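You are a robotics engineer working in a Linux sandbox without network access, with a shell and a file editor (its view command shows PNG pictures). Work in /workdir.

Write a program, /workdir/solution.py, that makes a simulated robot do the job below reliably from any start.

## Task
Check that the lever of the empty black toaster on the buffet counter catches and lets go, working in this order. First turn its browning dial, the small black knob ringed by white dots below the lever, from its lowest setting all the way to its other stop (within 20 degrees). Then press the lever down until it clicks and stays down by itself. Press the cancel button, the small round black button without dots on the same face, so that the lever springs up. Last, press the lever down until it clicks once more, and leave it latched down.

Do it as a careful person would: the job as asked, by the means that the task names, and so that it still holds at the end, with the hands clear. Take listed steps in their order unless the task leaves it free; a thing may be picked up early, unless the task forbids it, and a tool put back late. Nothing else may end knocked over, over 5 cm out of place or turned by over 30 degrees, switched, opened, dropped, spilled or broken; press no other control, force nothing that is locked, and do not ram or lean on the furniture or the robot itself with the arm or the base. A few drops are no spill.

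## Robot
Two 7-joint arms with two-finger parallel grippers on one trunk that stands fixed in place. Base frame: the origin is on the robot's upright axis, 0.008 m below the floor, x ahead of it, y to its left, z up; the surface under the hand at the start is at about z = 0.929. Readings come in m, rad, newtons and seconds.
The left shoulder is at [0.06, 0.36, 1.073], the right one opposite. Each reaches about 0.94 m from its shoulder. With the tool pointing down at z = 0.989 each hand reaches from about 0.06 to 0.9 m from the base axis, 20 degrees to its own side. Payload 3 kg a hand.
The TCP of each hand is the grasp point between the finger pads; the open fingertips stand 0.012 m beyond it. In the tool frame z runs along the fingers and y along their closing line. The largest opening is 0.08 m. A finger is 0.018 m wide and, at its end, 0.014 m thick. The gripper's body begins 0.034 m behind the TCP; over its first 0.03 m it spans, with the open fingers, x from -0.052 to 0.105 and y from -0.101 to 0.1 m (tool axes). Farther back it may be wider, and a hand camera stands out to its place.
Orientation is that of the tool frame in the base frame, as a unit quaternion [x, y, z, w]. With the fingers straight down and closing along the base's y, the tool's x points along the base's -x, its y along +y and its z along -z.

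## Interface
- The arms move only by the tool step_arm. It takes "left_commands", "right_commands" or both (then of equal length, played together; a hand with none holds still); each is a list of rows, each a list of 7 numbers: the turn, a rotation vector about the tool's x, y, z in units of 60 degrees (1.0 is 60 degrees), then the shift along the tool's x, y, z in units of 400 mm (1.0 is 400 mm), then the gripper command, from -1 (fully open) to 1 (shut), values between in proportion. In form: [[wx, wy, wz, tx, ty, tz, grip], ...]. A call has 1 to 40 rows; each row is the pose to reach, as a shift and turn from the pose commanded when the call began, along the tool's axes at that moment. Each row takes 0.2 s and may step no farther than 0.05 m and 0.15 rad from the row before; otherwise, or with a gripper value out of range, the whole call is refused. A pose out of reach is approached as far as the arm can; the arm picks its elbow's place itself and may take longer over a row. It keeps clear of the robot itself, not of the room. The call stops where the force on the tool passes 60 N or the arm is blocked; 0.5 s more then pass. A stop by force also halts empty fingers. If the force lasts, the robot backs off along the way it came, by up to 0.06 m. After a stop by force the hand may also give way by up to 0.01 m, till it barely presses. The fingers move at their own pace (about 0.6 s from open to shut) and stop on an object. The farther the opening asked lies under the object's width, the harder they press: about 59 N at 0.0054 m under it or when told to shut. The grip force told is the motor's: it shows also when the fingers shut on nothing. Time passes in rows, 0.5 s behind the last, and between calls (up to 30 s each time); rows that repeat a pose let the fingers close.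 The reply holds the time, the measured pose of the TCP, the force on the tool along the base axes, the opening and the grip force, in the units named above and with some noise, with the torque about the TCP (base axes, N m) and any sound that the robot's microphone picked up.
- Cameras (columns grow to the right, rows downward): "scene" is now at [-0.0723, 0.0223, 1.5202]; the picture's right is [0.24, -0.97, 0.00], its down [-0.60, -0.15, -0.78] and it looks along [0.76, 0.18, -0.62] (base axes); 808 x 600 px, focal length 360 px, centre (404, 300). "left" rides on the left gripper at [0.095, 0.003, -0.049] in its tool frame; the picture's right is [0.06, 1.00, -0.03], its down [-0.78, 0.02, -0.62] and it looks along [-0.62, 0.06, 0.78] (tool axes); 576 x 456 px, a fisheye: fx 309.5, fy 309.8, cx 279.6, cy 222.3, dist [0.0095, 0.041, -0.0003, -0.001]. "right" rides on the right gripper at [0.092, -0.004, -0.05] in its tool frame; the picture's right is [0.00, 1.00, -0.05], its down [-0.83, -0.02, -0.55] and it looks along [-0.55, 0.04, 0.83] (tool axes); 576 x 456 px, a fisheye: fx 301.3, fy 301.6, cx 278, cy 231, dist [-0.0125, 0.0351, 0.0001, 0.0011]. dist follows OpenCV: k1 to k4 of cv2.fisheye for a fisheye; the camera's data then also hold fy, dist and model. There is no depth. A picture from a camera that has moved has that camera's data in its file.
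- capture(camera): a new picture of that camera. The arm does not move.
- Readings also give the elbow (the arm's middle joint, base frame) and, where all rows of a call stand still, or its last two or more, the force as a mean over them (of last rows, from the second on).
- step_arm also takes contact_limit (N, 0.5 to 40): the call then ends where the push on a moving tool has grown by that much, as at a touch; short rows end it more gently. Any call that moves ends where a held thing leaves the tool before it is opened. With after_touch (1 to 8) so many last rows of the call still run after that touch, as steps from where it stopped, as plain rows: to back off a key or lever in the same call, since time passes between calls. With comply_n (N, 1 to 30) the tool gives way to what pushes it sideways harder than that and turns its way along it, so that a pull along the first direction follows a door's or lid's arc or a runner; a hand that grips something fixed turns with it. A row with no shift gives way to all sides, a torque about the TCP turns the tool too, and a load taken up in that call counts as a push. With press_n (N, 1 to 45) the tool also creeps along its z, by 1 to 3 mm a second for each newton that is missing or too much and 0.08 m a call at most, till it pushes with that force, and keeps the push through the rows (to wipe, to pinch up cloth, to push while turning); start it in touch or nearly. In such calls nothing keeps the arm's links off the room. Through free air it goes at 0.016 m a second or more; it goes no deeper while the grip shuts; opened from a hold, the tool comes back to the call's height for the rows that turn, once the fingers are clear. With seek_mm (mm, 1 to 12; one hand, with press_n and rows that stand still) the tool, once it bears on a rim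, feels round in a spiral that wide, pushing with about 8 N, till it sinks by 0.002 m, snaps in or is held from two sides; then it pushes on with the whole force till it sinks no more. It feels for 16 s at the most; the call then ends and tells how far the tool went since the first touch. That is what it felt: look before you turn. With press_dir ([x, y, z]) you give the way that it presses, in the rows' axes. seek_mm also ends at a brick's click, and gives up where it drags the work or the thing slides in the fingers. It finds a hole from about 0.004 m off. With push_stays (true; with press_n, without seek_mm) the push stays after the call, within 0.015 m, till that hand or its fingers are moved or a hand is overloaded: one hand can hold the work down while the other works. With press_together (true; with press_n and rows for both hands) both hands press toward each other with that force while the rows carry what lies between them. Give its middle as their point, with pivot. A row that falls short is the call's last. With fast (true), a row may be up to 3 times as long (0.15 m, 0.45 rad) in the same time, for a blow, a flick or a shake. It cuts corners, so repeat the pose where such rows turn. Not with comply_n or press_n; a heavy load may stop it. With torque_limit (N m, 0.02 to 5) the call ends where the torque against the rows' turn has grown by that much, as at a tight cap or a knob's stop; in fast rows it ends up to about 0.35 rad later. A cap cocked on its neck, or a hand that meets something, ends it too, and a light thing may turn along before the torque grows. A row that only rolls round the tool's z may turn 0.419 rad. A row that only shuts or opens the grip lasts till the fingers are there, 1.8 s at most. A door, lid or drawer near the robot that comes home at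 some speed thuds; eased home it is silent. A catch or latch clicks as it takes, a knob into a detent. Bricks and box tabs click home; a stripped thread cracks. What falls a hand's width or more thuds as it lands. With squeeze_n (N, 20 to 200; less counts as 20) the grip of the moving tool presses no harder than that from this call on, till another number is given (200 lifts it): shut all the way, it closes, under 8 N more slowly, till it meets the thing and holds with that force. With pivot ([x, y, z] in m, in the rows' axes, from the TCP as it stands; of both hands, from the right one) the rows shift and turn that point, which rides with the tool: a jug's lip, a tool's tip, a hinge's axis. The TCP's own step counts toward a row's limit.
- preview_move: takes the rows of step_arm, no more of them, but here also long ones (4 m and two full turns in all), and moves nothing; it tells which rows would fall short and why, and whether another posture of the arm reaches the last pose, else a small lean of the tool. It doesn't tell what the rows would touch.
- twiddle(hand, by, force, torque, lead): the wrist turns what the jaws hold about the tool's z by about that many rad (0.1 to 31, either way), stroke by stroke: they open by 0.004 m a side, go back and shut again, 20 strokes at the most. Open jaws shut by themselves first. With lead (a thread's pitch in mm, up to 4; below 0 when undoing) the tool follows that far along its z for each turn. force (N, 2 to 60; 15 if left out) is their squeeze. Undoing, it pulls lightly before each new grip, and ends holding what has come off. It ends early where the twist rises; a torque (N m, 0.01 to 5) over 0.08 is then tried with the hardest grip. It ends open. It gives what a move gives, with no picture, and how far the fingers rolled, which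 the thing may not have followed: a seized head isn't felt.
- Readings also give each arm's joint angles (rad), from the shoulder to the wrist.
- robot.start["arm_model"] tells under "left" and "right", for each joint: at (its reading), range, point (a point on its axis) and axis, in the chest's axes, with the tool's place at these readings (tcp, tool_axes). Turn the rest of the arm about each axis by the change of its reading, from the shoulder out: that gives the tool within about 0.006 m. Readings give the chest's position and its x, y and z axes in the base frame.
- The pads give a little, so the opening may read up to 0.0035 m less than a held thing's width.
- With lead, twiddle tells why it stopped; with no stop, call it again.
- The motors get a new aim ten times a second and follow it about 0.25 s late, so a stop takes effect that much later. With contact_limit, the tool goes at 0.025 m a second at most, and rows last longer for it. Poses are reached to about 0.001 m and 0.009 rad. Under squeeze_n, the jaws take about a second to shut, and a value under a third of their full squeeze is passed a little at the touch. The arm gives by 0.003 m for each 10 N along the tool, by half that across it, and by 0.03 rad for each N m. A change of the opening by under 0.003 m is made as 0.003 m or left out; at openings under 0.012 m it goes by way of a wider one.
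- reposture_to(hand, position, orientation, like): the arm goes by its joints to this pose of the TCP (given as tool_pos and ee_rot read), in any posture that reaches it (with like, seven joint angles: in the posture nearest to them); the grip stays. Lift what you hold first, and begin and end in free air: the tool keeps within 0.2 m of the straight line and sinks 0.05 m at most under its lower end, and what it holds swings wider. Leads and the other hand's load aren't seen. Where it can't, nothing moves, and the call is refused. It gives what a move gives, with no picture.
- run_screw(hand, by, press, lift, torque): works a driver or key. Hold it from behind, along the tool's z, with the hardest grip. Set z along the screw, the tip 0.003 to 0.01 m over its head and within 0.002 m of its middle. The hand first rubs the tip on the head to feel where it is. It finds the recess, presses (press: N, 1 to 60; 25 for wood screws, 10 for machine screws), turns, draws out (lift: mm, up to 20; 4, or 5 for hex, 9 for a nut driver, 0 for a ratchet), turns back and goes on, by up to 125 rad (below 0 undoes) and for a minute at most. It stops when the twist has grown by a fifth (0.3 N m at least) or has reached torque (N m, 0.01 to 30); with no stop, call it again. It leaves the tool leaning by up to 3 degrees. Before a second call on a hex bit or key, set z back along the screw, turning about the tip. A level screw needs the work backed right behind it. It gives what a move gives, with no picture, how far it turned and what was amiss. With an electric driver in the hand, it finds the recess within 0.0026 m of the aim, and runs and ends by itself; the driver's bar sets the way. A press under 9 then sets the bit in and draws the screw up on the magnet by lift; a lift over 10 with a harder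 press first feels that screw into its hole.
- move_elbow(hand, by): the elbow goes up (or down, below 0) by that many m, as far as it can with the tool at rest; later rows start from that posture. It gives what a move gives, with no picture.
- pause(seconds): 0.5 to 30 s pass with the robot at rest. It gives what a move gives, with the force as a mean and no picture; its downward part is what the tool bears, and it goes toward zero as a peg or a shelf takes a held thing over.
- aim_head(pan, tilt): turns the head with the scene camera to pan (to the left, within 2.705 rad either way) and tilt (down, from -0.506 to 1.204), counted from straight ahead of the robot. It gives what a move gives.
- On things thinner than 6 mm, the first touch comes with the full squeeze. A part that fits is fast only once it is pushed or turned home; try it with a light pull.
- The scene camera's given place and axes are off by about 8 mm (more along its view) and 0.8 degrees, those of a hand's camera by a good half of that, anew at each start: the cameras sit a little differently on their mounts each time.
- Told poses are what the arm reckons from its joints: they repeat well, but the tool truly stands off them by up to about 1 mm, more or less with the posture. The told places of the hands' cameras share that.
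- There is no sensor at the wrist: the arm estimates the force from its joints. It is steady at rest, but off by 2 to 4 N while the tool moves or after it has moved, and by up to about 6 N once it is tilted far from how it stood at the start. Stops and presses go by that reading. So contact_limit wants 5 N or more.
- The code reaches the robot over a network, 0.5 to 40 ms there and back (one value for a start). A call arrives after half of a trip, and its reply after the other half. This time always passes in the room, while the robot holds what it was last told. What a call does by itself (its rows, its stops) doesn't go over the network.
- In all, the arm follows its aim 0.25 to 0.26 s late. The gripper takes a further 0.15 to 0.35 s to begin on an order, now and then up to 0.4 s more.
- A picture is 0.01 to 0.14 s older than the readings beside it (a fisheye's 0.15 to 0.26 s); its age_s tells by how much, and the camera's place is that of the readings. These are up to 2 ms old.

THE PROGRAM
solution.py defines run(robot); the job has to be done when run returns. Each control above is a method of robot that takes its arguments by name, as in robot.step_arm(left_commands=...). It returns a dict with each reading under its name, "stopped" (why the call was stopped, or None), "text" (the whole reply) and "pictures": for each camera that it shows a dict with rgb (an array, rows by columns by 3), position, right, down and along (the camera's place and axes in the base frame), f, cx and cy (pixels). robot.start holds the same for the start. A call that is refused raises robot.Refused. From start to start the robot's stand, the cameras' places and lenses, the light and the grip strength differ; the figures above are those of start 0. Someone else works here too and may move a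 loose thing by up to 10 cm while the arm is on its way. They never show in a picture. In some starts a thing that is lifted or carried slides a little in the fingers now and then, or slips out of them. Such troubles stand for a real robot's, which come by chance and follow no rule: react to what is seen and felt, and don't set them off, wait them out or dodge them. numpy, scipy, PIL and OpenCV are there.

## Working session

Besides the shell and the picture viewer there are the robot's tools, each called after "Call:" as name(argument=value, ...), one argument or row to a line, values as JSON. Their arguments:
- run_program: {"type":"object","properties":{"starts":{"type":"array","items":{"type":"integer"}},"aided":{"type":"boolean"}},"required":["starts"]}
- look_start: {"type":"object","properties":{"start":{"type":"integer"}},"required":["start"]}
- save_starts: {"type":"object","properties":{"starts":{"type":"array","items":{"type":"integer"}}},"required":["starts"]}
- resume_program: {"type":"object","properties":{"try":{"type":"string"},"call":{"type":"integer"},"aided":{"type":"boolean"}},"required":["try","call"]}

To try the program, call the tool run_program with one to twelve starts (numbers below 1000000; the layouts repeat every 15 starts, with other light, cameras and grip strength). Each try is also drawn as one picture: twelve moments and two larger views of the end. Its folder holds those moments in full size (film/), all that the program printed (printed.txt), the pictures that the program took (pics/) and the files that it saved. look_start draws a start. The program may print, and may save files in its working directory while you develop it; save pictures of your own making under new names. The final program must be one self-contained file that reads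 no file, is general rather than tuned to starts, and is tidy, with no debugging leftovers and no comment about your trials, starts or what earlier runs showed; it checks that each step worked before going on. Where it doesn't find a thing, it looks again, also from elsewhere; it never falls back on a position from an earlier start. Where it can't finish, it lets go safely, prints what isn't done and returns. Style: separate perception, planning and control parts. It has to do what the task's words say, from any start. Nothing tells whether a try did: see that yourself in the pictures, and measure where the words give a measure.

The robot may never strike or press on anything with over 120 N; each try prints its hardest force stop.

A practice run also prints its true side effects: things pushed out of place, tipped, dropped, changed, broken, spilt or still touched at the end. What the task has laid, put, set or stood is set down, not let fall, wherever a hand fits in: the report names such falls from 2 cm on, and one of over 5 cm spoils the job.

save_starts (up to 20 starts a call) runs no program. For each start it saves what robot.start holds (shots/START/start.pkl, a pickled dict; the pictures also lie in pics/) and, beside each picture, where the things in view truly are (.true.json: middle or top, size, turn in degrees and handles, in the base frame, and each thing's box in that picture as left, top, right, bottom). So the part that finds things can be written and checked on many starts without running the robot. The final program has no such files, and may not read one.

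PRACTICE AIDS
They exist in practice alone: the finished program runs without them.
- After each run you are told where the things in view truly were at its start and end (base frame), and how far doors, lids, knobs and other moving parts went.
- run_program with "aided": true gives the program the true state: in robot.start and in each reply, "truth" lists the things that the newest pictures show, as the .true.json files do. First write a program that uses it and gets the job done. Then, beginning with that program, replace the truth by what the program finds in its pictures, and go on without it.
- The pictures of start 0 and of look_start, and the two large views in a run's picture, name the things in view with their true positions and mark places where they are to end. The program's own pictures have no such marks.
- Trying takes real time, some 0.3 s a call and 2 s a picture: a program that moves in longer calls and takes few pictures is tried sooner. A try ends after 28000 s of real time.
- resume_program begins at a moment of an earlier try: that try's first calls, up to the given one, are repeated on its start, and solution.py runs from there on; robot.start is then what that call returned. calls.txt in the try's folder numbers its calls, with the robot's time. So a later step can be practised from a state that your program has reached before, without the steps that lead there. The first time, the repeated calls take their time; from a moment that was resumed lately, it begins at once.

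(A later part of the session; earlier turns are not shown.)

Call:
run_program(
  starts=[117,118,119,120,121,122,123,124,125,126],
)

```text
start 117: the program ran to its end; ended at 232 s after 147 calls; force stops 0; side effects: none; picture: runs/043_start117/film.png
truly, at the start (base frame, m): toaster browning dial middle [0.651, -0.085, 0.949], turned to 0.0 degrees (shut 0.0, open 250.0); toaster lever middle [0.74, -0.015, 1.037], slid to -0.0 (shut 0.0, open 0.076); toaster cancel button middle [0.631, -0.028, 0.949], slid to -0.0 (shut 0.0, open 0.002); microwave door middle [0.575, -0.37, 1.064], turned to 0.0 degrees (shut 0.0, open 100.0); breakfast plate middle [0.814, -0.303, 1.233], turned -135.0 degrees; breakfast plate middle [0.813, -0.304, 1.227], turned -141.0 degrees; breakfast plate middle [0.813, -0.304, 1.22], turned -139.0 degrees; breakfast plate middle [0.813, -0.304, 1.213], turned -136.0 degrees; wrapped napkin refill middle [0.713, -0.524, 1.255], turned -91.0 degrees; napkin dispenser middle [0.713, -0.524, 1.283], turned -91.0 degrees; dispenser napkin middle [0.713, -0.527, 1.293], its own corners [[0.66, -0.452, 1.293], [0.654, -0.59, 1.293], [0.761, -0.601, 1.294], [0.768, -0.463, 1.294]], 100% lying open; dispenser napkin middle [0.717, -0.527, 1.292], its own corners [[0.664, -0.452, 1.292], [0.658, -0.591, 1.292], [0.765, -0.601, 1.293], [0.772, -0.462, 1.292]], 100% lying open; wrapped napkin bundle middle [0.713, -0.524, 1.382], turned -91.0 degrees; microwave time dial middle [0.543, -0.619, 1.07], turned to 0.0 degrees (shut 0.0, open 330.0); microwave turntable middle [0.755, -0.383, 0.959], turned to 0.0 degrees (shut 0.0, open 90.0); tea sachet middle [0.656, 0.221, 0.926], turned -92.0 degrees
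truly, at the end (base frame, m): toaster browning dial middle [0.61, -0.028, 0.949], turned to 250.0 degrees (shut 0.0, open 250.0); toaster lever middle [0.715, 0.016, 0.961], slid to 0.0754 (shut 0.0, open 0.076); toaster cancel button middle [0.606, 0.032, 0.949], slid to -0.0 (shut 0.0, open 0.002); toaster middle [0.745, 0.021, 1.006], turned -82.0 degrees; microwave door middle [0.575, -0.37, 1.064], turned to 0.0 degrees (shut 0.0, open 100.0); microwave time dial middle [0.543, -0.619, 1.07], turned to 0.0 degrees (shut 0.0, open 330.0); stirrer drawer middle [0.594, 0.094, 0.747], slid to 0.0 (shut 0.0, open 0.38); wrapped napkin bundle middle [0.713, -0.524, 1.382], turned -91.0 degrees; dispenser napkin middle [0.713, -0.527, 1.293], its own corners [[0.66, -0.452, 1.293], [0.654, -0.59, 1.293], [0.761, -0.601, 1.294], [0.768, -0.463, 1.294]], 100% lying open; napkin dispenser middle [0.713, -0.524, 1.283], turned -91.0 degrees; dispenser napkin middle [0.717, -0.527, 1.292], its own corners [[0.664, -0.452, 1.292], [0.658, -0.591, 1.292], [0.765, -0.601, 1.293], [0.772, -0.462, 1.292]], 100% lying open; wrapped napkin refill middle [0.713, -0.524, 1.255], turned -91.0 degrees
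truly, parts that move: toaster browning dial turns from 0 (shut) to 250 (open) degrees: 0 at the start, 0 to 250 on the way, 250 at the end; toaster lever slides from 0 (shut) to 76 (open) mm: -0 at the start, -0 to 75.4 on the way, 75.4 at the end; toaster cancel button slides from 0 (shut) to 2 (open) mm: -0 at the start, -0 to 2 on the way, -0 at the end; microwave door turns from 0 (shut) to 100 (open) degrees: 0 at the start, 0 to 0 on the way, 0 at the end; microwave time dial turns from 0 (shut) to 330 (open) degrees: 0 at the start, 0 to 0 on the way, 0 at the end; microwave turntable turns from 0 (shut) to 90 (open) degrees: 0 at the start, 0 to 0 on the way, 0 at the end; stirrer drawer slides from 0 (shut) to 380 (open) mm: 0 at the start, 0 to 0 on the way, 0 at the end
Done: the dial is at its stop, and the lever latched, let go and latched again.

start 118: the program ran to its end; ended at 327 s after 180 calls; force stops 0; side effects: none; picture: runs/043_start118/film.png
truly, at the start (base frame, m): toaster browning dial middle [0.66, 0.141, 0.954], turned to 0.0 degrees (shut 0.0, open 250.0); toaster lever middle [0.755, 0.08, 1.042], slid to -0.0 (shut 0.0, open 0.076); breakfast plate middle [0.762, -0.217, 1.239], turned -100.0 degrees; breakfast plate middle [0.763, -0.218, 1.232], turned -106.0 degrees; breakfast plate middle [0.762, -0.218, 1.226], turned -104.0 degrees; breakfast plate middle [0.762, -0.218, 1.219], turned -101.0 degrees; butter bin middle [0.77, 0.57, 1.161], turned 4.0 degrees; microwave door middle [0.617, -0.323, 1.07], turned to 0.0 degrees (shut 0.0, open 100.0); jam bin middle [0.586, 0.556, 0.985], turned 4.0 degrees; jam portion middle [0.563, 0.484, 0.942], turned 4.0 degrees; wire bin rack middle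 [0.71, 0.565, 1.011], turned -86.0 degrees; jam portion middle [0.56, 0.531, 0.942], turned 3.0 degrees; jam portion middle [0.619, 0.489, 0.942], turned 6.0 degrees; jam portion middle [0.557, 0.577, 0.942], turned 2.0 degrees; jam portion middle [0.615, 0.535, 0.942], turned 3.0 degrees; tea sachet middle [0.644, 0.342, 0.93], turned -86.0 degrees
truly, at the end (base frame, m): toaster browning dial middle [0.631, 0.115, 0.954], turned to 250.0 degrees (shut 0.0, open 250.0); toaster lever middle [0.735, 0.07, 0.967], slid to 0.0754 (shut 0.0, open 0.076); toaster cancel button middle [0.671, 0.16, 0.954], slid to -0.0 (shut 0.0, open 0.002); tea caddy middle [0.688, 0.311, 0.976], turned -85.0 degrees; wire tea rack middle [0.688, 0.311, 1.026], turned -85.0 degrees; tea sachet middle [0.733, 0.28, 0.93], turned -85.0 degrees; tea sachet middle [0.728, 0.349, 0.93], turned -86.0 degrees; toaster middle [0.76, 0.051, 1.011], turned -129.0 degrees; jam bin middle [0.586, 0.556, 0.985], turned 4.0 degrees; jam portion middle [0.615, 0.535, 0.942], turned 3.0 degrees; wire bin rack middle [0.71, 0.565, 1.011], turned -86.0 degrees; butter bin middle [0.77, 0.57, 1.161], turned 4.0 degrees; jam portion middle [0.613, 0.582, 0.942], turned 3.0 degrees; microwave time dial middle [0.61, -0.574, 1.075], turned to 0.0 degrees (shut 0.0, open 330.0); stirrer drawer middle [0.591, 0.14, 0.753], slid to 0.0 (shut 0.0, open 0.38)
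truly, parts that move: toaster browning dial turns from 0 (shut) to 250 (open) degrees: 0 at the start, 0 to 250 on the way, 250 at the end; toaster lever slides from 0 (shut) to 76 (open) mm: -0 at the start, -0 to 75.4 on the way, 75.4 at the end; microwave door turns from 0 (shut) to 100 (open) degrees: 0 at the start, 0 to 0 on the way, 0 at the end; microwave time dial turns from 0 (shut) to 330 (open) degrees: 0 at the start, 0 to 0 on the way, 0 at the end; stirrer drawer slides from 0 (shut) to 380 (open) mm: 0 at the start, 0 to 0 on the way, 0 at the end; toaster cancel button slides from 0 (shut) to 2 (open) mm: -0 at the start, -0 to 2 on the way, -0 at the end; microwave turntable turns from 0 (shut) to 90 (open) degrees: 0 at the start, 0 to 0 on the way, 0 at the end
Done: the dial is at its stop, and the lever latched, let go and latched again.

start 119: the program ran to its end; ended at 331 s after 186 calls; force stops 0; side effects: none; picture: runs/043_start119/film.png
truly, at the start (base frame, m): toaster browning dial middle [0.636, 0.119, 0.959], turned to 0.0 degrees (shut 0.0, open 250.0); toaster lever middle [0.739, 0.071, 1.048], slid to -0.0 (shut 0.0, open 0.076); butter bin middle [0.75, 0.573, 1.19], turned 5.0 degrees; wire bin rack middle [0.684, 0.566, 1.027], turned -85.0 degrees; tea caddy middle [0.619, 0.284, 0.983], turned -80.0 degrees; wire tea rack middle [0.618, 0.284, 1.033], turned -80.0 degrees; jam bin middle [0.547, 0.553, 0.995], turned 5.0 degrees; jam portion middle [0.582, 0.479, 0.949], turned 7.0 degrees; jam portion middle [0.527, 0.473, 0.949], turned 5.0 degrees; tea sachet middle [0.573, 0.31, 0.936], turned -81.0 degrees; tea sachet middle [0.654, 0.324, 0.936], turned -81.0 degrees; jam portion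 middle [0.577, 0.53, 0.949], turned 4.0 degrees; jam portion middle [0.522, 0.525, 0.949], turned 4.0 degrees; tea sachet middle [0.584, 0.244, 0.936], turned -81.0 degrees; tea sachet middle [0.665, 0.258, 0.936], turned -80.0 degrees; microwave door middle [0.61, -0.323, 1.075], turned to 0.0 degrees (shut 0.0, open 100.0)
truly, at the end (base frame, m): toaster browning dial middle [0.613, 0.088, 0.959], turned to 250.0 degrees (shut 0.0, open 250.0); toaster lever middle [0.722, 0.055, 0.972], slid to 0.0754 (shut 0.0, open 0.076); toaster cancel button middle [0.648, 0.137, 0.959], slid to -0.0 (shut 0.0, open 0.002); tea caddy middle [0.619, 0.284, 0.983], turned -80.0 degrees; wire tea rack middle [0.618, 0.284, 1.033], turned -80.0 degrees; tea sachet middle [0.654, 0.324, 0.936], turned -81.0 degrees; toaster middle [0.748, 0.039, 1.016], turned -122.0 degrees; jam bin middle [0.547, 0.553, 0.995], turned 5.0 degrees; jam portion middle [0.577, 0.53, 0.949], turned 4.0 degrees; microwave time dial middle [0.609, -0.574, 1.081], turned to 0.0 degrees (shut 0.0, open 330.0); stirrer drawer middle [0.574, 0.139, 0.758], slid to 0.0 (shut 0.0, open 0.38)
truly, parts that move: toaster browning dial turns from 0 (shut) to 250 (open) degrees: 0 at the start, 0 to 250 on the way, 250 at the end; toaster lever slides from 0 (shut) to 76 (open) mm: -0 at the start, -0 to 75.9 on the way, 75.4 at the end; microwave door turns from 0 (shut) to 100 (open) degrees: 0 at the start, 0 to 0 on the way, 0 at the end; microwave time dial turns from 0 (shut) to 330 (open) degrees: 0 at the start, 0 to 0 on the way, 0 at the end; toaster cancel button slides from 0 (shut) to 2 (open) mm: -0 at the start, -0 to 0.7 on the way, -0 at the end; stirrer drawer slides from 0 (shut)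 to 380 (open) mm: 0 at the start, 0 to 0 on the way, 0 at the end; microwave turntable turns from 0 (shut) to 90 (open) degrees: 0 at the start, 0 to 0 on the way, 0 at the end
Done: the dial is at its stop, and the lever latched, let go and latched again.

start 120: the program ran to its end; ended at 257 s after 147 calls; force stops 0; side effects: none; picture: runs/043_start120/film.png
truly, at the start (base frame, m): toaster browning dial middle [0.813, 0.307, 0.966], turned to 0.0 degrees (shut 0.0, open 250.0); toaster lever middle [0.903, 0.376, 1.055], slid to -0.0 (shut 0.0, open 0.076); microwave door middle [0.74, 0.016, 1.082], turned to 0.0 degrees (shut 0.0, open 100.0); microwave time dial middle [0.722, -0.235, 1.088], turned to 0.0 degrees (shut 0.0, open 330.0); breakfast plate middle [0.878, 0.11, 1.251], turned -118.0 degrees; breakfast plate middle [0.878, 0.108, 1.245], turned -124.0 degrees; breakfast plate middle [0.877, 0.109, 1.238], turned -122.0 degrees; breakfast plate middle [0.877, 0.109, 1.231], turned -119.0 degrees; dispenser napkin middle [0.886, -0.134, 1.313], its own corners [[0.83, -0.061, 1.313], [0.831, -0.2, 1.314], [0.939, -0.205, 1.314], [0.938, -0.066, 1.315]], 100% lying open; wrapped napkin refill middle [0.886, -0.131, 1.275], turned -88.0 degrees; napkin dispenser middle [0.886, -0.131, 1.304], turned -88.0 degrees
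truly, at the end (base frame, m): toaster browning dial middle [0.774, 0.363, 0.966], turned to 250.0 degrees (shut 0.0, open 250.0); toaster lever middle [0.878, 0.407, 0.979], slid to 0.0754 (shut 0.0, open 0.076); toaster cancel button middle [0.769, 0.423, 0.966], slid to -0.0 (shut 0.0, open 0.002); microwave door middle [0.74, 0.016, 1.082], turned to 0.0 degrees (shut 0.0, open 100.0); toaster middle [0.909, 0.411, 1.023], turned -82.0 degrees; tea caddy middle [0.789, 0.613, 0.991], turned -78.0 degrees; wire tea rack middle [0.788, 0.613, 1.051], turned -78.0 degrees; breakfast plate middle [0.877, 0.109, 1.231], turned -119.0 degrees; stirrer drawer middle [0.732, 0.48, 0.765], slid to 0.0 (shut 0.0, open 0.38); breakfast plate middle [0.877, 0.109, 1.238], turned -122.0 degrees; breakfast plate middle [0.878, 0.108, 1.245], turned -124.0 degrees; breakfast plate middle [0.878, 0.11, 1.251], turned -118.0 degrees
truly, parts that move: toaster browning dial turns from 0 (shut) to 250 (open) degrees: 0 at the start, 0 to 250 on the way, 250 at the end; toaster lever slides from 0 (shut) to 76 (open) mm: -0 at the start, -0 to 75.4 on the way, 75.4 at the end; microwave door turns from 0 (shut) to 100 (open) degrees: 0 at the start, 0 to 0 on the way, 0 at the end; microwave time dial turns from 0 (shut) to 330 (open) degrees: 0 at the start, 0 to 0 on the way, 0 at the end; toaster cancel button slides from 0 (shut) to 2 (open) mm: -0 at the start, -0 to 2 on the way, -0 at the end; stirrer drawer slides from 0 (shut) to 380 (open) mm: 0 at the start, 0 to 0 on the way, 0 at the end; microwave turntable turns from 0 (shut) to 90 (open) degrees: 0 at the start, 0 to 0 on the way, 0 at the end
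Done: the dial is at its stop, and the lever latched, let go and latched again.

start 121: the program ran to its end; ended at 217 s after 132 calls; force stops 0; side effects: none; picture: runs/043_start121/film.png
truly, at the start (base frame, m): toaster browning dial middle [0.64, 0.017, 0.951], turned to 0.0 degrees (shut 0.0, open 250.0); toaster lever middle [0.742, 0.067, 1.039], slid to -0.0 (shut 0.0, open 0.076); toaster cancel button middle [0.632, 0.077, 0.951], slid to -0.0 (shut 0.0, open 0.002); tea caddy middle [0.658, 0.27, 0.973], turned -80.0 degrees; wire tea rack middle [0.658, 0.27, 1.033], turned -80.0 degrees; tea sachet middle [0.625, 0.231, 0.928], turned -81.0 degrees; tea sachet middle [0.614, 0.295, 0.928], turned -80.0 degrees; microwave door middle [0.605, -0.318, 1.066], turned to 0.0 degrees (shut 0.0, open 100.0); tea sachet middle [0.703, 0.244, 0.928], turned -81.0 degrees; tea sachet middle [0.693, 0.309, 0.928], turned -80.0 degrees; breakfast plate middle [0.845, -0.208, 1.236], turned -87.0 degrees; breakfast plate middle [0.846, -0.209, 1.229], turned -93.0 degrees; breakfast plate middle [0.845, -0.209, 1.223], turned -91.0 degrees; breakfast plate middle [0.845, -0.209, 1.216], turned -88.0 degrees; toaster middle [0.772, 0.073, 1.008], turned -79.0 degrees; wrapped napkin bundle middle [0.763, -0.453, 1.403], turned -84.0 degrees
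truly, at the end (base frame, m): toaster browning dial middle [0.64, 0.018, 0.951], turned to 250.0 degrees (shut 0.0, open 250.0); toaster lever middle [0.742, 0.067, 0.964], slid to 0.0754 (shut 0.0, open 0.076); toaster cancel button middle [0.632, 0.077, 0.951], slid to -0.0 (shut 0.0, open 0.002); tea sachet middle [0.625, 0.231, 0.928], turned -81.0 degrees; microwave door middle [0.605, -0.318, 1.066], turned to 0.0 degrees (shut 0.0, open 100.0); toaster middle [0.772, 0.073, 1.008], turned -80.0 degrees; stirrer drawer middle [0.563, 0.144, 0.75], slid to 0.0 (shut 0.0, open 0.38); tea caddy middle [0.658, 0.27, 0.973], turned -80.0 degrees; tea sachet middle [0.614, 0.295, 0.928], turned -80.0 degrees; wire tea rack middle [0.658, 0.27, 1.033], turned -80.0 degrees; tea sachet middle [0.703, 0.244, 0.928], turned -81.0 degrees
truly, parts that move: toaster browning dial turns from 0 (shut) to 250 (open) degrees: 0 at the start, 0 to 250 on the way, 250 at the end; toaster lever slides from 0 (shut) to 76 (open) mm: -0 at the start, -0 to 75.4 on the way, 75.4 at the end; toaster cancel button slides from 0 (shut) to 2 (open) mm: -0 at the start, -0 to 2 on the way, -0 at the end; microwave door turns from 0 (shut) to 100 (open) degrees: 0 at the start, 0 to 0 on the way, 0 at the end; microwave time dial turns from 0 (shut) to 330 (open) degrees: 0 at the start, 0 to 0 on the way, 0 at the end; microwave turntable turns from 0 (shut) to 90 (open) degrees: 0 at the start, 0 to 0 on the way, 0 at the end; stirrer drawer slides from 0 (shut) to 380 (open) mm: 0 at the start, 0 to 0 on the way, 0 at the end
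Done: the dial is at its stop, and the lever latched, let go and latched again.

start 122: the program ran to its end; ended at 248 s after 149 calls; force stops 0; side effects: none; picture: runs/043_start122/film.png
truly, at the start (base frame, m): toaster browning dial middle [0.669, 0.03, 0.963], turned to 0.0 degrees (shut 0.0, open 250.0); toaster lever middle [0.758, 0.1, 1.052], slid to -0.0 (shut 0.0, open 0.076); microwave door middle [0.627, -0.26, 1.079], turned to 0.0 degrees (shut 0.0, open 100.0); breakfast plate middle [0.761, -0.164, 1.248], turned -127.0 degrees; breakfast plate middle [0.761, -0.165, 1.242], turned -133.0 degrees; breakfast plate middle [0.761, -0.165, 1.235], turned -131.0 degrees; breakfast plate middle [0.761, -0.165, 1.228], turned -128.0 degrees; dispenser napkin middle [0.782, -0.4, 1.317], its own corners [[0.721, -0.331, 1.317], [0.732, -0.47, 1.317], [0.839, -0.467, 1.318], [0.829, -0.329, 1.319]], 100% lying open; wrapped napkin refill middle [0.782, -0.397, 1.276], turned -84.0 degrees; napkin dispenser middle [0.782, -0.397, 1.307], turned -84.0 degrees; dispenser napkin middle [0.786, -0.399, 1.316], its own corners [[0.725, -0.331, 1.316], [0.735, -0.469, 1.316], [0.843, -0.467, 1.318], [0.833, -0.328, 1.316]], 100% lying open; wrapped napkin bundle middle [0.782, -0.397, 1.417], turned -84.0 degrees; microwave time dial middle [0.625, -0.511, 1.085], turned to 0.0 degrees (shut 0.0, open 330.0)
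truly, at the end (base frame, m): toaster browning dial middle [0.633, 0.08, 0.963], turned to 250.0 degrees (shut 0.0, open 250.0); toaster lever middle [0.736, 0.128, 0.976], slid to 0.0754 (shut 0.0, open 0.076); toaster cancel button middle [0.626, 0.14, 0.963], slid to -0.0 (shut 0.0, open 0.002); toaster middle [0.766, 0.133, 1.02], turned -80.0 degrees; tea sachet middle [0.657, 0.31, 0.94], turned -89.0 degrees; microwave door middle [0.627, -0.26, 1.079], turned to 0.0 degrees (shut 0.0, open 100.0); stirrer drawer middle [0.589, 0.202, 0.762], slid to 0.0 (shut 0.0, open 0.38); tea caddy middle [0.696, 0.345, 0.985], turned -89.0 degrees; wire tea rack middle [0.696, 0.345, 1.036], turned -89.0 degrees; tea sachet middle [0.656, 0.379, 0.94], turned -89.0 degrees; tea sachet middle [0.736, 0.311, 0.94], turned -89.0 degrees; breakfast plate middle [0.761, -0.165, 1.228], turned -128.0 degrees; breakfast plate middle [0.761, -0.165, 1.235], turned -131.0 degrees
truly, parts that move: toaster browning dial turns from 0 (shut) to 250 (open) degrees: 0 at the start, 0 to 250 on the way, 250 at the end; toaster lever slides from 0 (shut) to 76 (open) mm: -0 at the start, -0 to 75.4 on the way, 75.4 at the end; microwave door turns from 0 (shut) to 100 (open) degrees: 0 at the start, 0 to 0 on the way, 0 at the end; microwave time dial turns from 0 (shut) to 330 (open) degrees: 0 at the start, 0 to 0 on the way, 0 at the end; microwave turntable turns from 0 (shut) to 90 (open) degrees: 0 at the start, 0 to 0 on the way, 0 at the end; stirrer drawer slides from 0 (shut) to 380 (open) mm: 0 at the start, 0 to 0 on the way, 0 at the end; toaster cancel button slides from 0 (shut) to 2 (open) mm: -0 at the start, -0 to 2 on the way, -0 at the end
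Done: the dial is at its stop, and the lever latched, let go and latched again.

start 123: the program ran to its end; ended at 235 s after 147 calls; force stops 0; side effects: none; picture: runs/043_start123/film.png
truly, at the start (base frame, m): toaster browning dial middle [0.618, 0.018, 0.964], turned to 0.0 degrees (shut 0.0, open 250.0); toaster lever middle [0.713, 0.081, 1.052], slid to -0.0 (shut 0.0, open 0.076); microwave door middle [0.581, -0.299, 1.079], turned to 0.0 degrees (shut 0.0, open 100.0); tea caddy middle [0.641, 0.318, 0.986], turned -82.0 degrees; wire tea rack middle [0.64, 0.318, 1.05], turned -82.0 degrees; breakfast plate middle [0.813, -0.184, 1.248], turned -39.0 degrees; tea sachet middle [0.605, 0.28, 0.941], turned -83.0 degrees; breakfast plate middle [0.814, -0.184, 1.242], turned -45.0 degrees; breakfast plate middle [0.814, -0.184, 1.235], turned -43.0 degrees; breakfast plate middle [0.814, -0.184, 1.229], turned -40.0 degrees; tea sachet middle [0.596, 0.343, 0.941], turned -82.0 degrees; tea sachet middle [0.686, 0.291, 0.941], turned -82.0 degrees; napkin dispenser middle [0.735, -0.438, 1.296], turned -85.0 degrees; dispenser napkin middle [0.735, -0.441, 1.306], its own corners [[0.675, -0.371, 1.306], [0.684, -0.51, 1.306], [0.791, -0.509, 1.307], [0.783, -0.371, 1.307]], 100% lying open; wrapped napkin bundle middle [0.735, -0.438, 1.394], turned -85.0 degrees; wrapped napkin refill middle [0.735, -0.438, 1.269], turned -85.0 degrees
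truly, at the end (base frame, m): toaster browning dial middle [0.597, 0.041, 0.964], turned to 250.0 degrees (shut 0.0, open 250.0); toaster lever middle [0.698, 0.093, 0.977], slid to 0.0754 (shut 0.0, open 0.076); toaster cancel button middle [0.588, 0.101, 0.964], slid to -0.0 (shut 0.0, open 0.002); toaster middle [0.728, 0.1, 1.021], turned -78.0 degrees; microwave door middle [0.581, -0.299, 1.079], turned to 0.0 degrees (shut 0.0, open 100.0); tea sachet middle [0.605, 0.28, 0.941], turned -83.0 degrees; stirrer drawer middle [0.55, 0.164, 0.763], slid to 0.0 (shut 0.0, open 0.38); tea caddy middle [0.641, 0.318, 0.986], turned -82.0 degrees; tea sachet middle [0.596, 0.343, 0.941], turned -82.0 degrees; wire tea rack middle [0.64, 0.318, 1.05], turned -82.0 degrees; tea sachet middle [0.686, 0.291, 0.941], turned -82.0 degrees
truly, parts that move: toaster browning dial turns from 0 (shut) to 250 (open) degrees: 0 at the start, 0 to 250 on the way, 250 at the end; toaster lever slides from 0 (shut) to 76 (open) mm: -0 at the start, -0 to 75.4 on the way, 75.4 at the end; microwave door turns from 0 (shut) to 100 (open) degrees: 0 at the start, 0 to 0 on the way, 0 at the end; microwave time dial turns from 0 (shut) to 330 (open) degrees: 0 at the start, 0 to 0 on the way, 0 at the end; toaster cancel button slides from 0 (shut) to 2 (open) mm: -0 at the start, -0 to 2 on the way, -0 at the end; microwave turntable turns from 0 (shut) to 90 (open) degrees: 0 at the start, 0 to 0 on the way, 0 at the end; stirrer drawer slides from 0 (shut) to 380 (open) mm: 0 at the start, 0 to 0 on the way, 0 at the end
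Done: the dial is at its stop, and the lever latched, let go and latched again.

start 124: the program ran to its end; ended at 223 s after 128 calls; force stops 0; side effects: none; picture: runs/043_start124/film.png
truly, at the start (base frame, m): toaster browning dial middle [0.679, 0.021, 0.965], turned to 0.0 degrees (shut 0.0, open 250.0); toaster lever middle [0.783, 0.066, 1.054], slid to -0.0 (shut 0.0, open 0.076); toaster cancel button middle [0.674, 0.081, 0.965], slid to -0.0 (shut 0.0, open 0.002); breakfast plate middle [0.783, -0.211, 1.25], turned -112.0 degrees; breakfast plate middle [0.783, -0.212, 1.244], turned -118.0 degrees; breakfast plate middle [0.782, -0.212, 1.237], turned -116.0 degrees; breakfast plate middle [0.782, -0.212, 1.23], turned -113.0 degrees; microwave door middle [0.637, -0.302, 1.081], turned to 0.0 degrees (shut 0.0, open 100.0); wrapped napkin refill middle [0.789, -0.443, 1.278], turned -86.0 degrees; napkin dispenser middle [0.789, -0.443, 1.309], turned -86.0 degrees; dispenser napkin middle [0.789, -0.446, 1.32], its own corners [[0.73, -0.376, 1.32], [0.736, -0.515, 1.32], [0.844, -0.515, 1.321], [0.838, -0.377, 1.321]], 100% lying open; dispenser napkin middle [0.793, -0.446, 1.319], its own corners [[0.734, -0.376, 1.319], [0.74, -0.514, 1.319], [0.848, -0.515, 1.32], [0.842, -0.376, 1.319]], 100% lying open; tea caddy middle [0.65, 0.298, 0.988], turned -104.0 degrees; wire tea rack middle [0.649, 0.298, 1.049], turned -104.0 degrees; tea sachet middle [0.603, 0.275, 0.942], turned -105.0 degrees; tea sachet middle [0.619, 0.34, 0.942], turned -105.0 degrees
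truly, at the end (base frame, m): toaster browning dial middle [0.679, 0.021, 0.965], turned to 250.0 degrees (shut 0.0, open 250.0); toaster lever middle [0.783, 0.066, 0.978], slid to 0.0754 (shut 0.0, open 0.076); toaster cancel button middle [0.674, 0.081, 0.965], slid to -0.0 (shut 0.0, open 0.002); tea sachet middle [0.603, 0.275, 0.942], turned -105.0 degrees; microwave door middle [0.637, -0.302, 1.081], turned to 0.0 degrees (shut 0.0, open 100.0); tea sachet middle [0.68, 0.255, 0.942], turned -105.0 degrees; tea caddy middle [0.65, 0.298, 0.988], turned -104.0 degrees; wire tea rack middle [0.649, 0.298, 1.049], turned -104.0 degrees; toaster middle [0.814, 0.071, 1.022], turned -82.0 degrees; stirrer drawer middle [0.613, 0.161, 0.764], slid to 0.0 (shut 0.0, open 0.38); tea sachet middle [0.619, 0.34, 0.942], turned -105.0 degrees; breakfast plate middle [0.782, -0.212, 1.23], turned -113.0 degrees; breakfast plate middle [0.782, -0.212, 1.237], turned -116.0 degrees; tea sachet middle [0.697, 0.32, 0.942], turned -104.0 degrees; breakfast plate middle [0.783, -0.212, 1.244], turned -118.0 degrees; breakfast plate middle [0.783, -0.211, 1.25], turned -112.0 degrees
truly, parts that move: toaster browning dial turns from 0 (shut) to 250 (open) degrees: 0 at the start, 0 to 250 on the way, 250 at the end; toaster lever slides from 0 (shut) to 76 (open) mm: -0 at the start, -0 to 75.4 on the way, 75.4 at the end; toaster cancel button slides from 0 (shut) to 2 (open) mm: -0 at the start, -0 to 2 on the way, -0 at the end; microwave door turns from 0 (shut) to 100 (open) degrees: 0 at the start, 0 to 0 on the way, 0 at the end; microwave turntable turns from 0 (shut) to 90 (open) degrees: 0 at the start, 0 to 0 on the way, 0 at the end; microwave time dial turns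 from 0 (shut) to 330 (open) degrees: 0 at the start, 0 to 0 on the way, 0 at the end; stirrer drawer slides from 0 (shut) to 380 (open) mm: 0 at the start, 0 to 0 on the way, 0 at the end
Done: the dial is at its stop, and the lever latched, let go and latched again.

start 125: the program ran to its end; ended at 319 s after 194 calls; force stops 0; side effects: none; picture: runs/043_start125/film.png
truly, at the start (base frame, m): toaster browning dial middle [0.728, 0.171, 0.966], turned to 0.0 degrees (shut 0.0, open 250.0); toaster lever middle [0.793, 0.264, 1.054], slid to -0.0 (shut 0.0, open 0.076); microwave door middle [0.616, -0.083, 1.081], turned to 0.0 degrees (shut 0.0, open 100.0); dispenser napkin middle [0.759, -0.236, 1.317], its own corners [[0.704, -0.162, 1.317], [0.702, -0.301, 1.318], [0.81, -0.308, 1.318], [0.812, -0.17, 1.319]], 100% lying open; wrapped napkin refill middle [0.759, -0.233, 1.277], turned -90.0 degrees; napkin dispenser middle [0.759, -0.233, 1.307], turned -90.0 degrees; dispenser napkin middle [0.763, -0.236, 1.316], its own corners [[0.708, -0.162, 1.316], [0.706, -0.301, 1.316], [0.814, -0.308, 1.318], [0.816, -0.17, 1.316]], 100% lying open; wrapped napkin bundle middle [0.759, -0.233, 1.413], turned -90.0 degrees; breakfast plate middle [0.839, 0.016, 1.25], turned -141.0 degrees; breakfast plate middle [0.839, 0.015, 1.244], turned -147.0 degrees; breakfast plate middle [0.838, 0.015, 1.237], turned -145.0 degrees; breakfast plate middle [0.839, 0.016, 1.23], turned -142.0 degrees; microwave time dial middle [0.593, -0.333, 1.087], turned to 0.0 degrees (shut 0.0, open 330.0); tea sachet middle [0.652, 0.451, 0.943], turned -66.0 degrees; tea caddy middle [0.675, 0.499, 0.988], turned -65.0 degrees; wire tea rack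 middle [0.674, 0.499, 1.044], turned -65.0 degrees
truly, at the end (base frame, m): toaster browning dial middle [0.69, 0.18, 0.966], turned to 250.0 degrees (shut 0.0, open 250.0); toaster lever middle [0.765, 0.265, 0.978], slid to 0.0754 (shut 0.0, open 0.076); toaster cancel button middle [0.66, 0.233, 0.966], slid to -0.0 (shut 0.0, open 0.002); microwave door middle [0.616, -0.083, 1.081], turned to 0.0 degrees (shut 0.0, open 100.0); microwave turntable middle [0.797, -0.09, 0.976], turned to 0.0 degrees (shut 0.0, open 90.0); toaster middle [0.791, 0.282, 1.023], turned -57.0 degrees; breakfast plate middle [0.839, 0.016, 1.23], turned -142.0 degrees; breakfast plate middle [0.838, 0.015, 1.237], turned -145.0 degrees; breakfast plate middle [0.839, 0.015, 1.244], turned -147.0 degrees; breakfast plate middle [0.839, 0.016, 1.25], turned -141.0 degrees; microwave stop button middle [0.602, -0.311, 0.978], slid to -0.0 (shut 0.0, open 0.002); microwave time dial middle [0.593, -0.333, 1.087], turned to 0.0 degrees (shut 0.0, open 330.0); wrapped napkin refill middle [0.759, -0.233, 1.277], turned -90.0 degrees
truly, parts that move: toaster browning dial turns from 0 (shut) to 250 (open) degrees: 0 at the start, 0 to 250 on the way, 250 at the end; toaster lever slides from 0 (shut) to 76 (open) mm: -0 at the start, -0 to 76 on the way, 75.4 at the end; microwave door turns from 0 (shut) to 100 (open) degrees: 0 at the start, 0 to 0 on the way, 0 at the end; microwave time dial turns from 0 (shut) to 330 (open) degrees: 0 at the start, 0 to 0 on the way, 0 at the end; microwave stop button slides from 0 (shut) to 2 (open) mm: -0 at the start, -0 to -0 on the way, -0 at the end; microwave turntable turns from 0 (shut) to 90 (open) degrees: 0 at the start, 0 to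 0 on the way, 0 at the end; toaster cancel button slides from 0 (shut) to 2 (open) mm: -0 at the start, -0 to 1.5 on the way, -0 at the end; stirrer drawer slides from 0 (shut) to 380 (open) mm: 0 at the start, 0 to 0 on the way, 0 at the end
Done: the dial is at its stop, and the lever latched, let go and latched again.

start 126: the program ran to its end; ended at 228 s after 147 calls; force stops 0; side effects: none; picture: runs/043_start126/film.png
truly, at the start (base frame, m): toaster browning dial middle [0.662, 0.025, 0.951], turned to 0.0 degrees (shut 0.0, open 250.0); toaster lever middle [0.763, 0.077, 1.039], slid to -0.0 (shut 0.0, open 0.076); toaster cancel button middle [0.653, 0.084, 0.951], slid to -0.0 (shut 0.0, open 0.002); microwave door middle [0.619, -0.304, 1.066], turned to 0.0 degrees (shut 0.0, open 100.0); breakfast plate middle [0.808, -0.205, 1.236], turned -43.0 degrees; breakfast plate middle [0.809, -0.206, 1.229], turned -49.0 degrees; breakfast plate middle [0.809, -0.206, 1.222], turned -47.0 degrees; breakfast plate middle [0.809, -0.206, 1.216], turned -44.0 degrees; wrapped napkin refill middle [0.773, -0.443, 1.259], turned -86.0 degrees; dispenser napkin middle [0.772, -0.446, 1.297], its own corners [[0.713, -0.377, 1.297], [0.72, -0.515, 1.298], [0.828, -0.515, 1.299], [0.821, -0.377, 1.299]], 100% lying open; napkin dispenser middle [0.773, -0.443, 1.288], turned -86.0 degrees; dispenser napkin middle [0.776, -0.446, 1.296], its own corners [[0.717, -0.376, 1.296], [0.724, -0.515, 1.296], [0.832, -0.515, 1.298], [0.825, -0.376, 1.296]], 100% lying open; wrapped napkin bundle middle [0.773, -0.443, 1.39], turned -86.0 degrees; tea caddy middle [0.632, 0.29, 0.975], turned -84.0 degrees; wire tea rack middle [0.631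, 0.29, 1.022], turned -84.0 degrees; tea sachet middle [0.596, 0.252, 0.927], turned -84.0 degrees
truly, at the end (base frame, m): toaster browning dial middle [0.652, 0.034, 0.951], turned to 250.0 degrees (shut 0.0, open 250.0); toaster lever middle [0.755, 0.082, 0.964], slid to 0.0754 (shut 0.0, open 0.076); toaster cancel button middle [0.645, 0.094, 0.951], slid to -0.0 (shut 0.0, open 0.002); tea sachet middle [0.596, 0.252, 0.927], turned -84.0 degrees; tea caddy middle [0.632, 0.29, 0.975], turned -84.0 degrees; microwave door middle [0.619, -0.304, 1.066], turned to 0.0 degrees (shut 0.0, open 100.0); wire tea rack middle [0.631, 0.29, 1.022], turned -84.0 degrees; toaster middle [0.785, 0.087, 1.008], turned -80.0 degrees; tea sachet middle [0.589, 0.321, 0.927], turned -84.0 degrees; tea sachet middle [0.674, 0.26, 0.927], turned -84.0 degrees; stirrer drawer middle [0.591, 0.159, 0.75], slid to 0.0 (shut 0.0, open 0.38); tea sachet middle [0.668, 0.329, 0.927], turned -84.0 degrees
truly, parts that move: toaster browning dial turns from 0 (shut) to 250 (open) degrees: 0 at the start, 0 to 250 on the way, 250 at the end; toaster lever slides from 0 (shut) to 76 (open) mm: -0 at the start, -0 to 75.4 on the way, 75.4 at the end; toaster cancel button slides from 0 (shut) to 2 (open) mm: -0 at the start, -0 to 1 on the way, -0 at the end; microwave door turns from 0 (shut) to 100 (open) degrees: 0 at the start, 0 to 0 on the way, 0 at the end; microwave time dial turns from 0 (shut) to 330 (open) degrees: 0 at the start, 0 to 0 on the way, 0 at the end; microwave turntable turns from 0 (shut) to 90 (open) degrees: 0 at the start, 0 to 0 on the way, 0 at the end; stirrer drawer slides from 0 (shut) to 380 (open) mm: 0 at the start, 0 to 0 on the way, 0 at the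 end
Done: the dial is at its stop, and the lever latched, let go and latched again.
```

```bash
cd /workdir && cmp solution.py dev/final_v2.py && echo same && wc -l solution.py && ls runs | tail -20 && ls runs/043_*119*/ runs/043_*119*/pics
```

```text
same
1270 solution.py
039_start110
039_start111
040_start101
041_start101
042_start101
042_start112
042_start113
042_start114
042_start115
042_start116
043_start117
043_start118
043_start119
043_start120
043_start121
043_start122
043_start123
043_start124
043_start125
043_start126
runs/043_start119/:
calls.txt
film
film.png
pics
printed.txt
solution.py

runs/043_start119/pics:
000_left.json
000_left.png
000_right.json
000_right.png
000_scene.json
000_scene.png
007_scene.json
007_scene.png
015_left.json
015_left.png
018_left.json
018_left.png
023_left.json
023_left.png
031_left.json
031_left.png
038_left.json
038_left.png
046_left.json
046_left.png
049_left.json
049_left.png
053_left.json
053_left.png
057_left.json
057_left.png
083_left.json
083_left.png
140_left.json
140_left.png
143_left.json
143_left.png
154_left.json
154_left.png
157_left.json
157_left.png
172_left.json
172_left.png
175_left.json
175_left.png
178_left.json
178_left.png
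197_left.json
197_left.png
211_left.json
211_left.png
```

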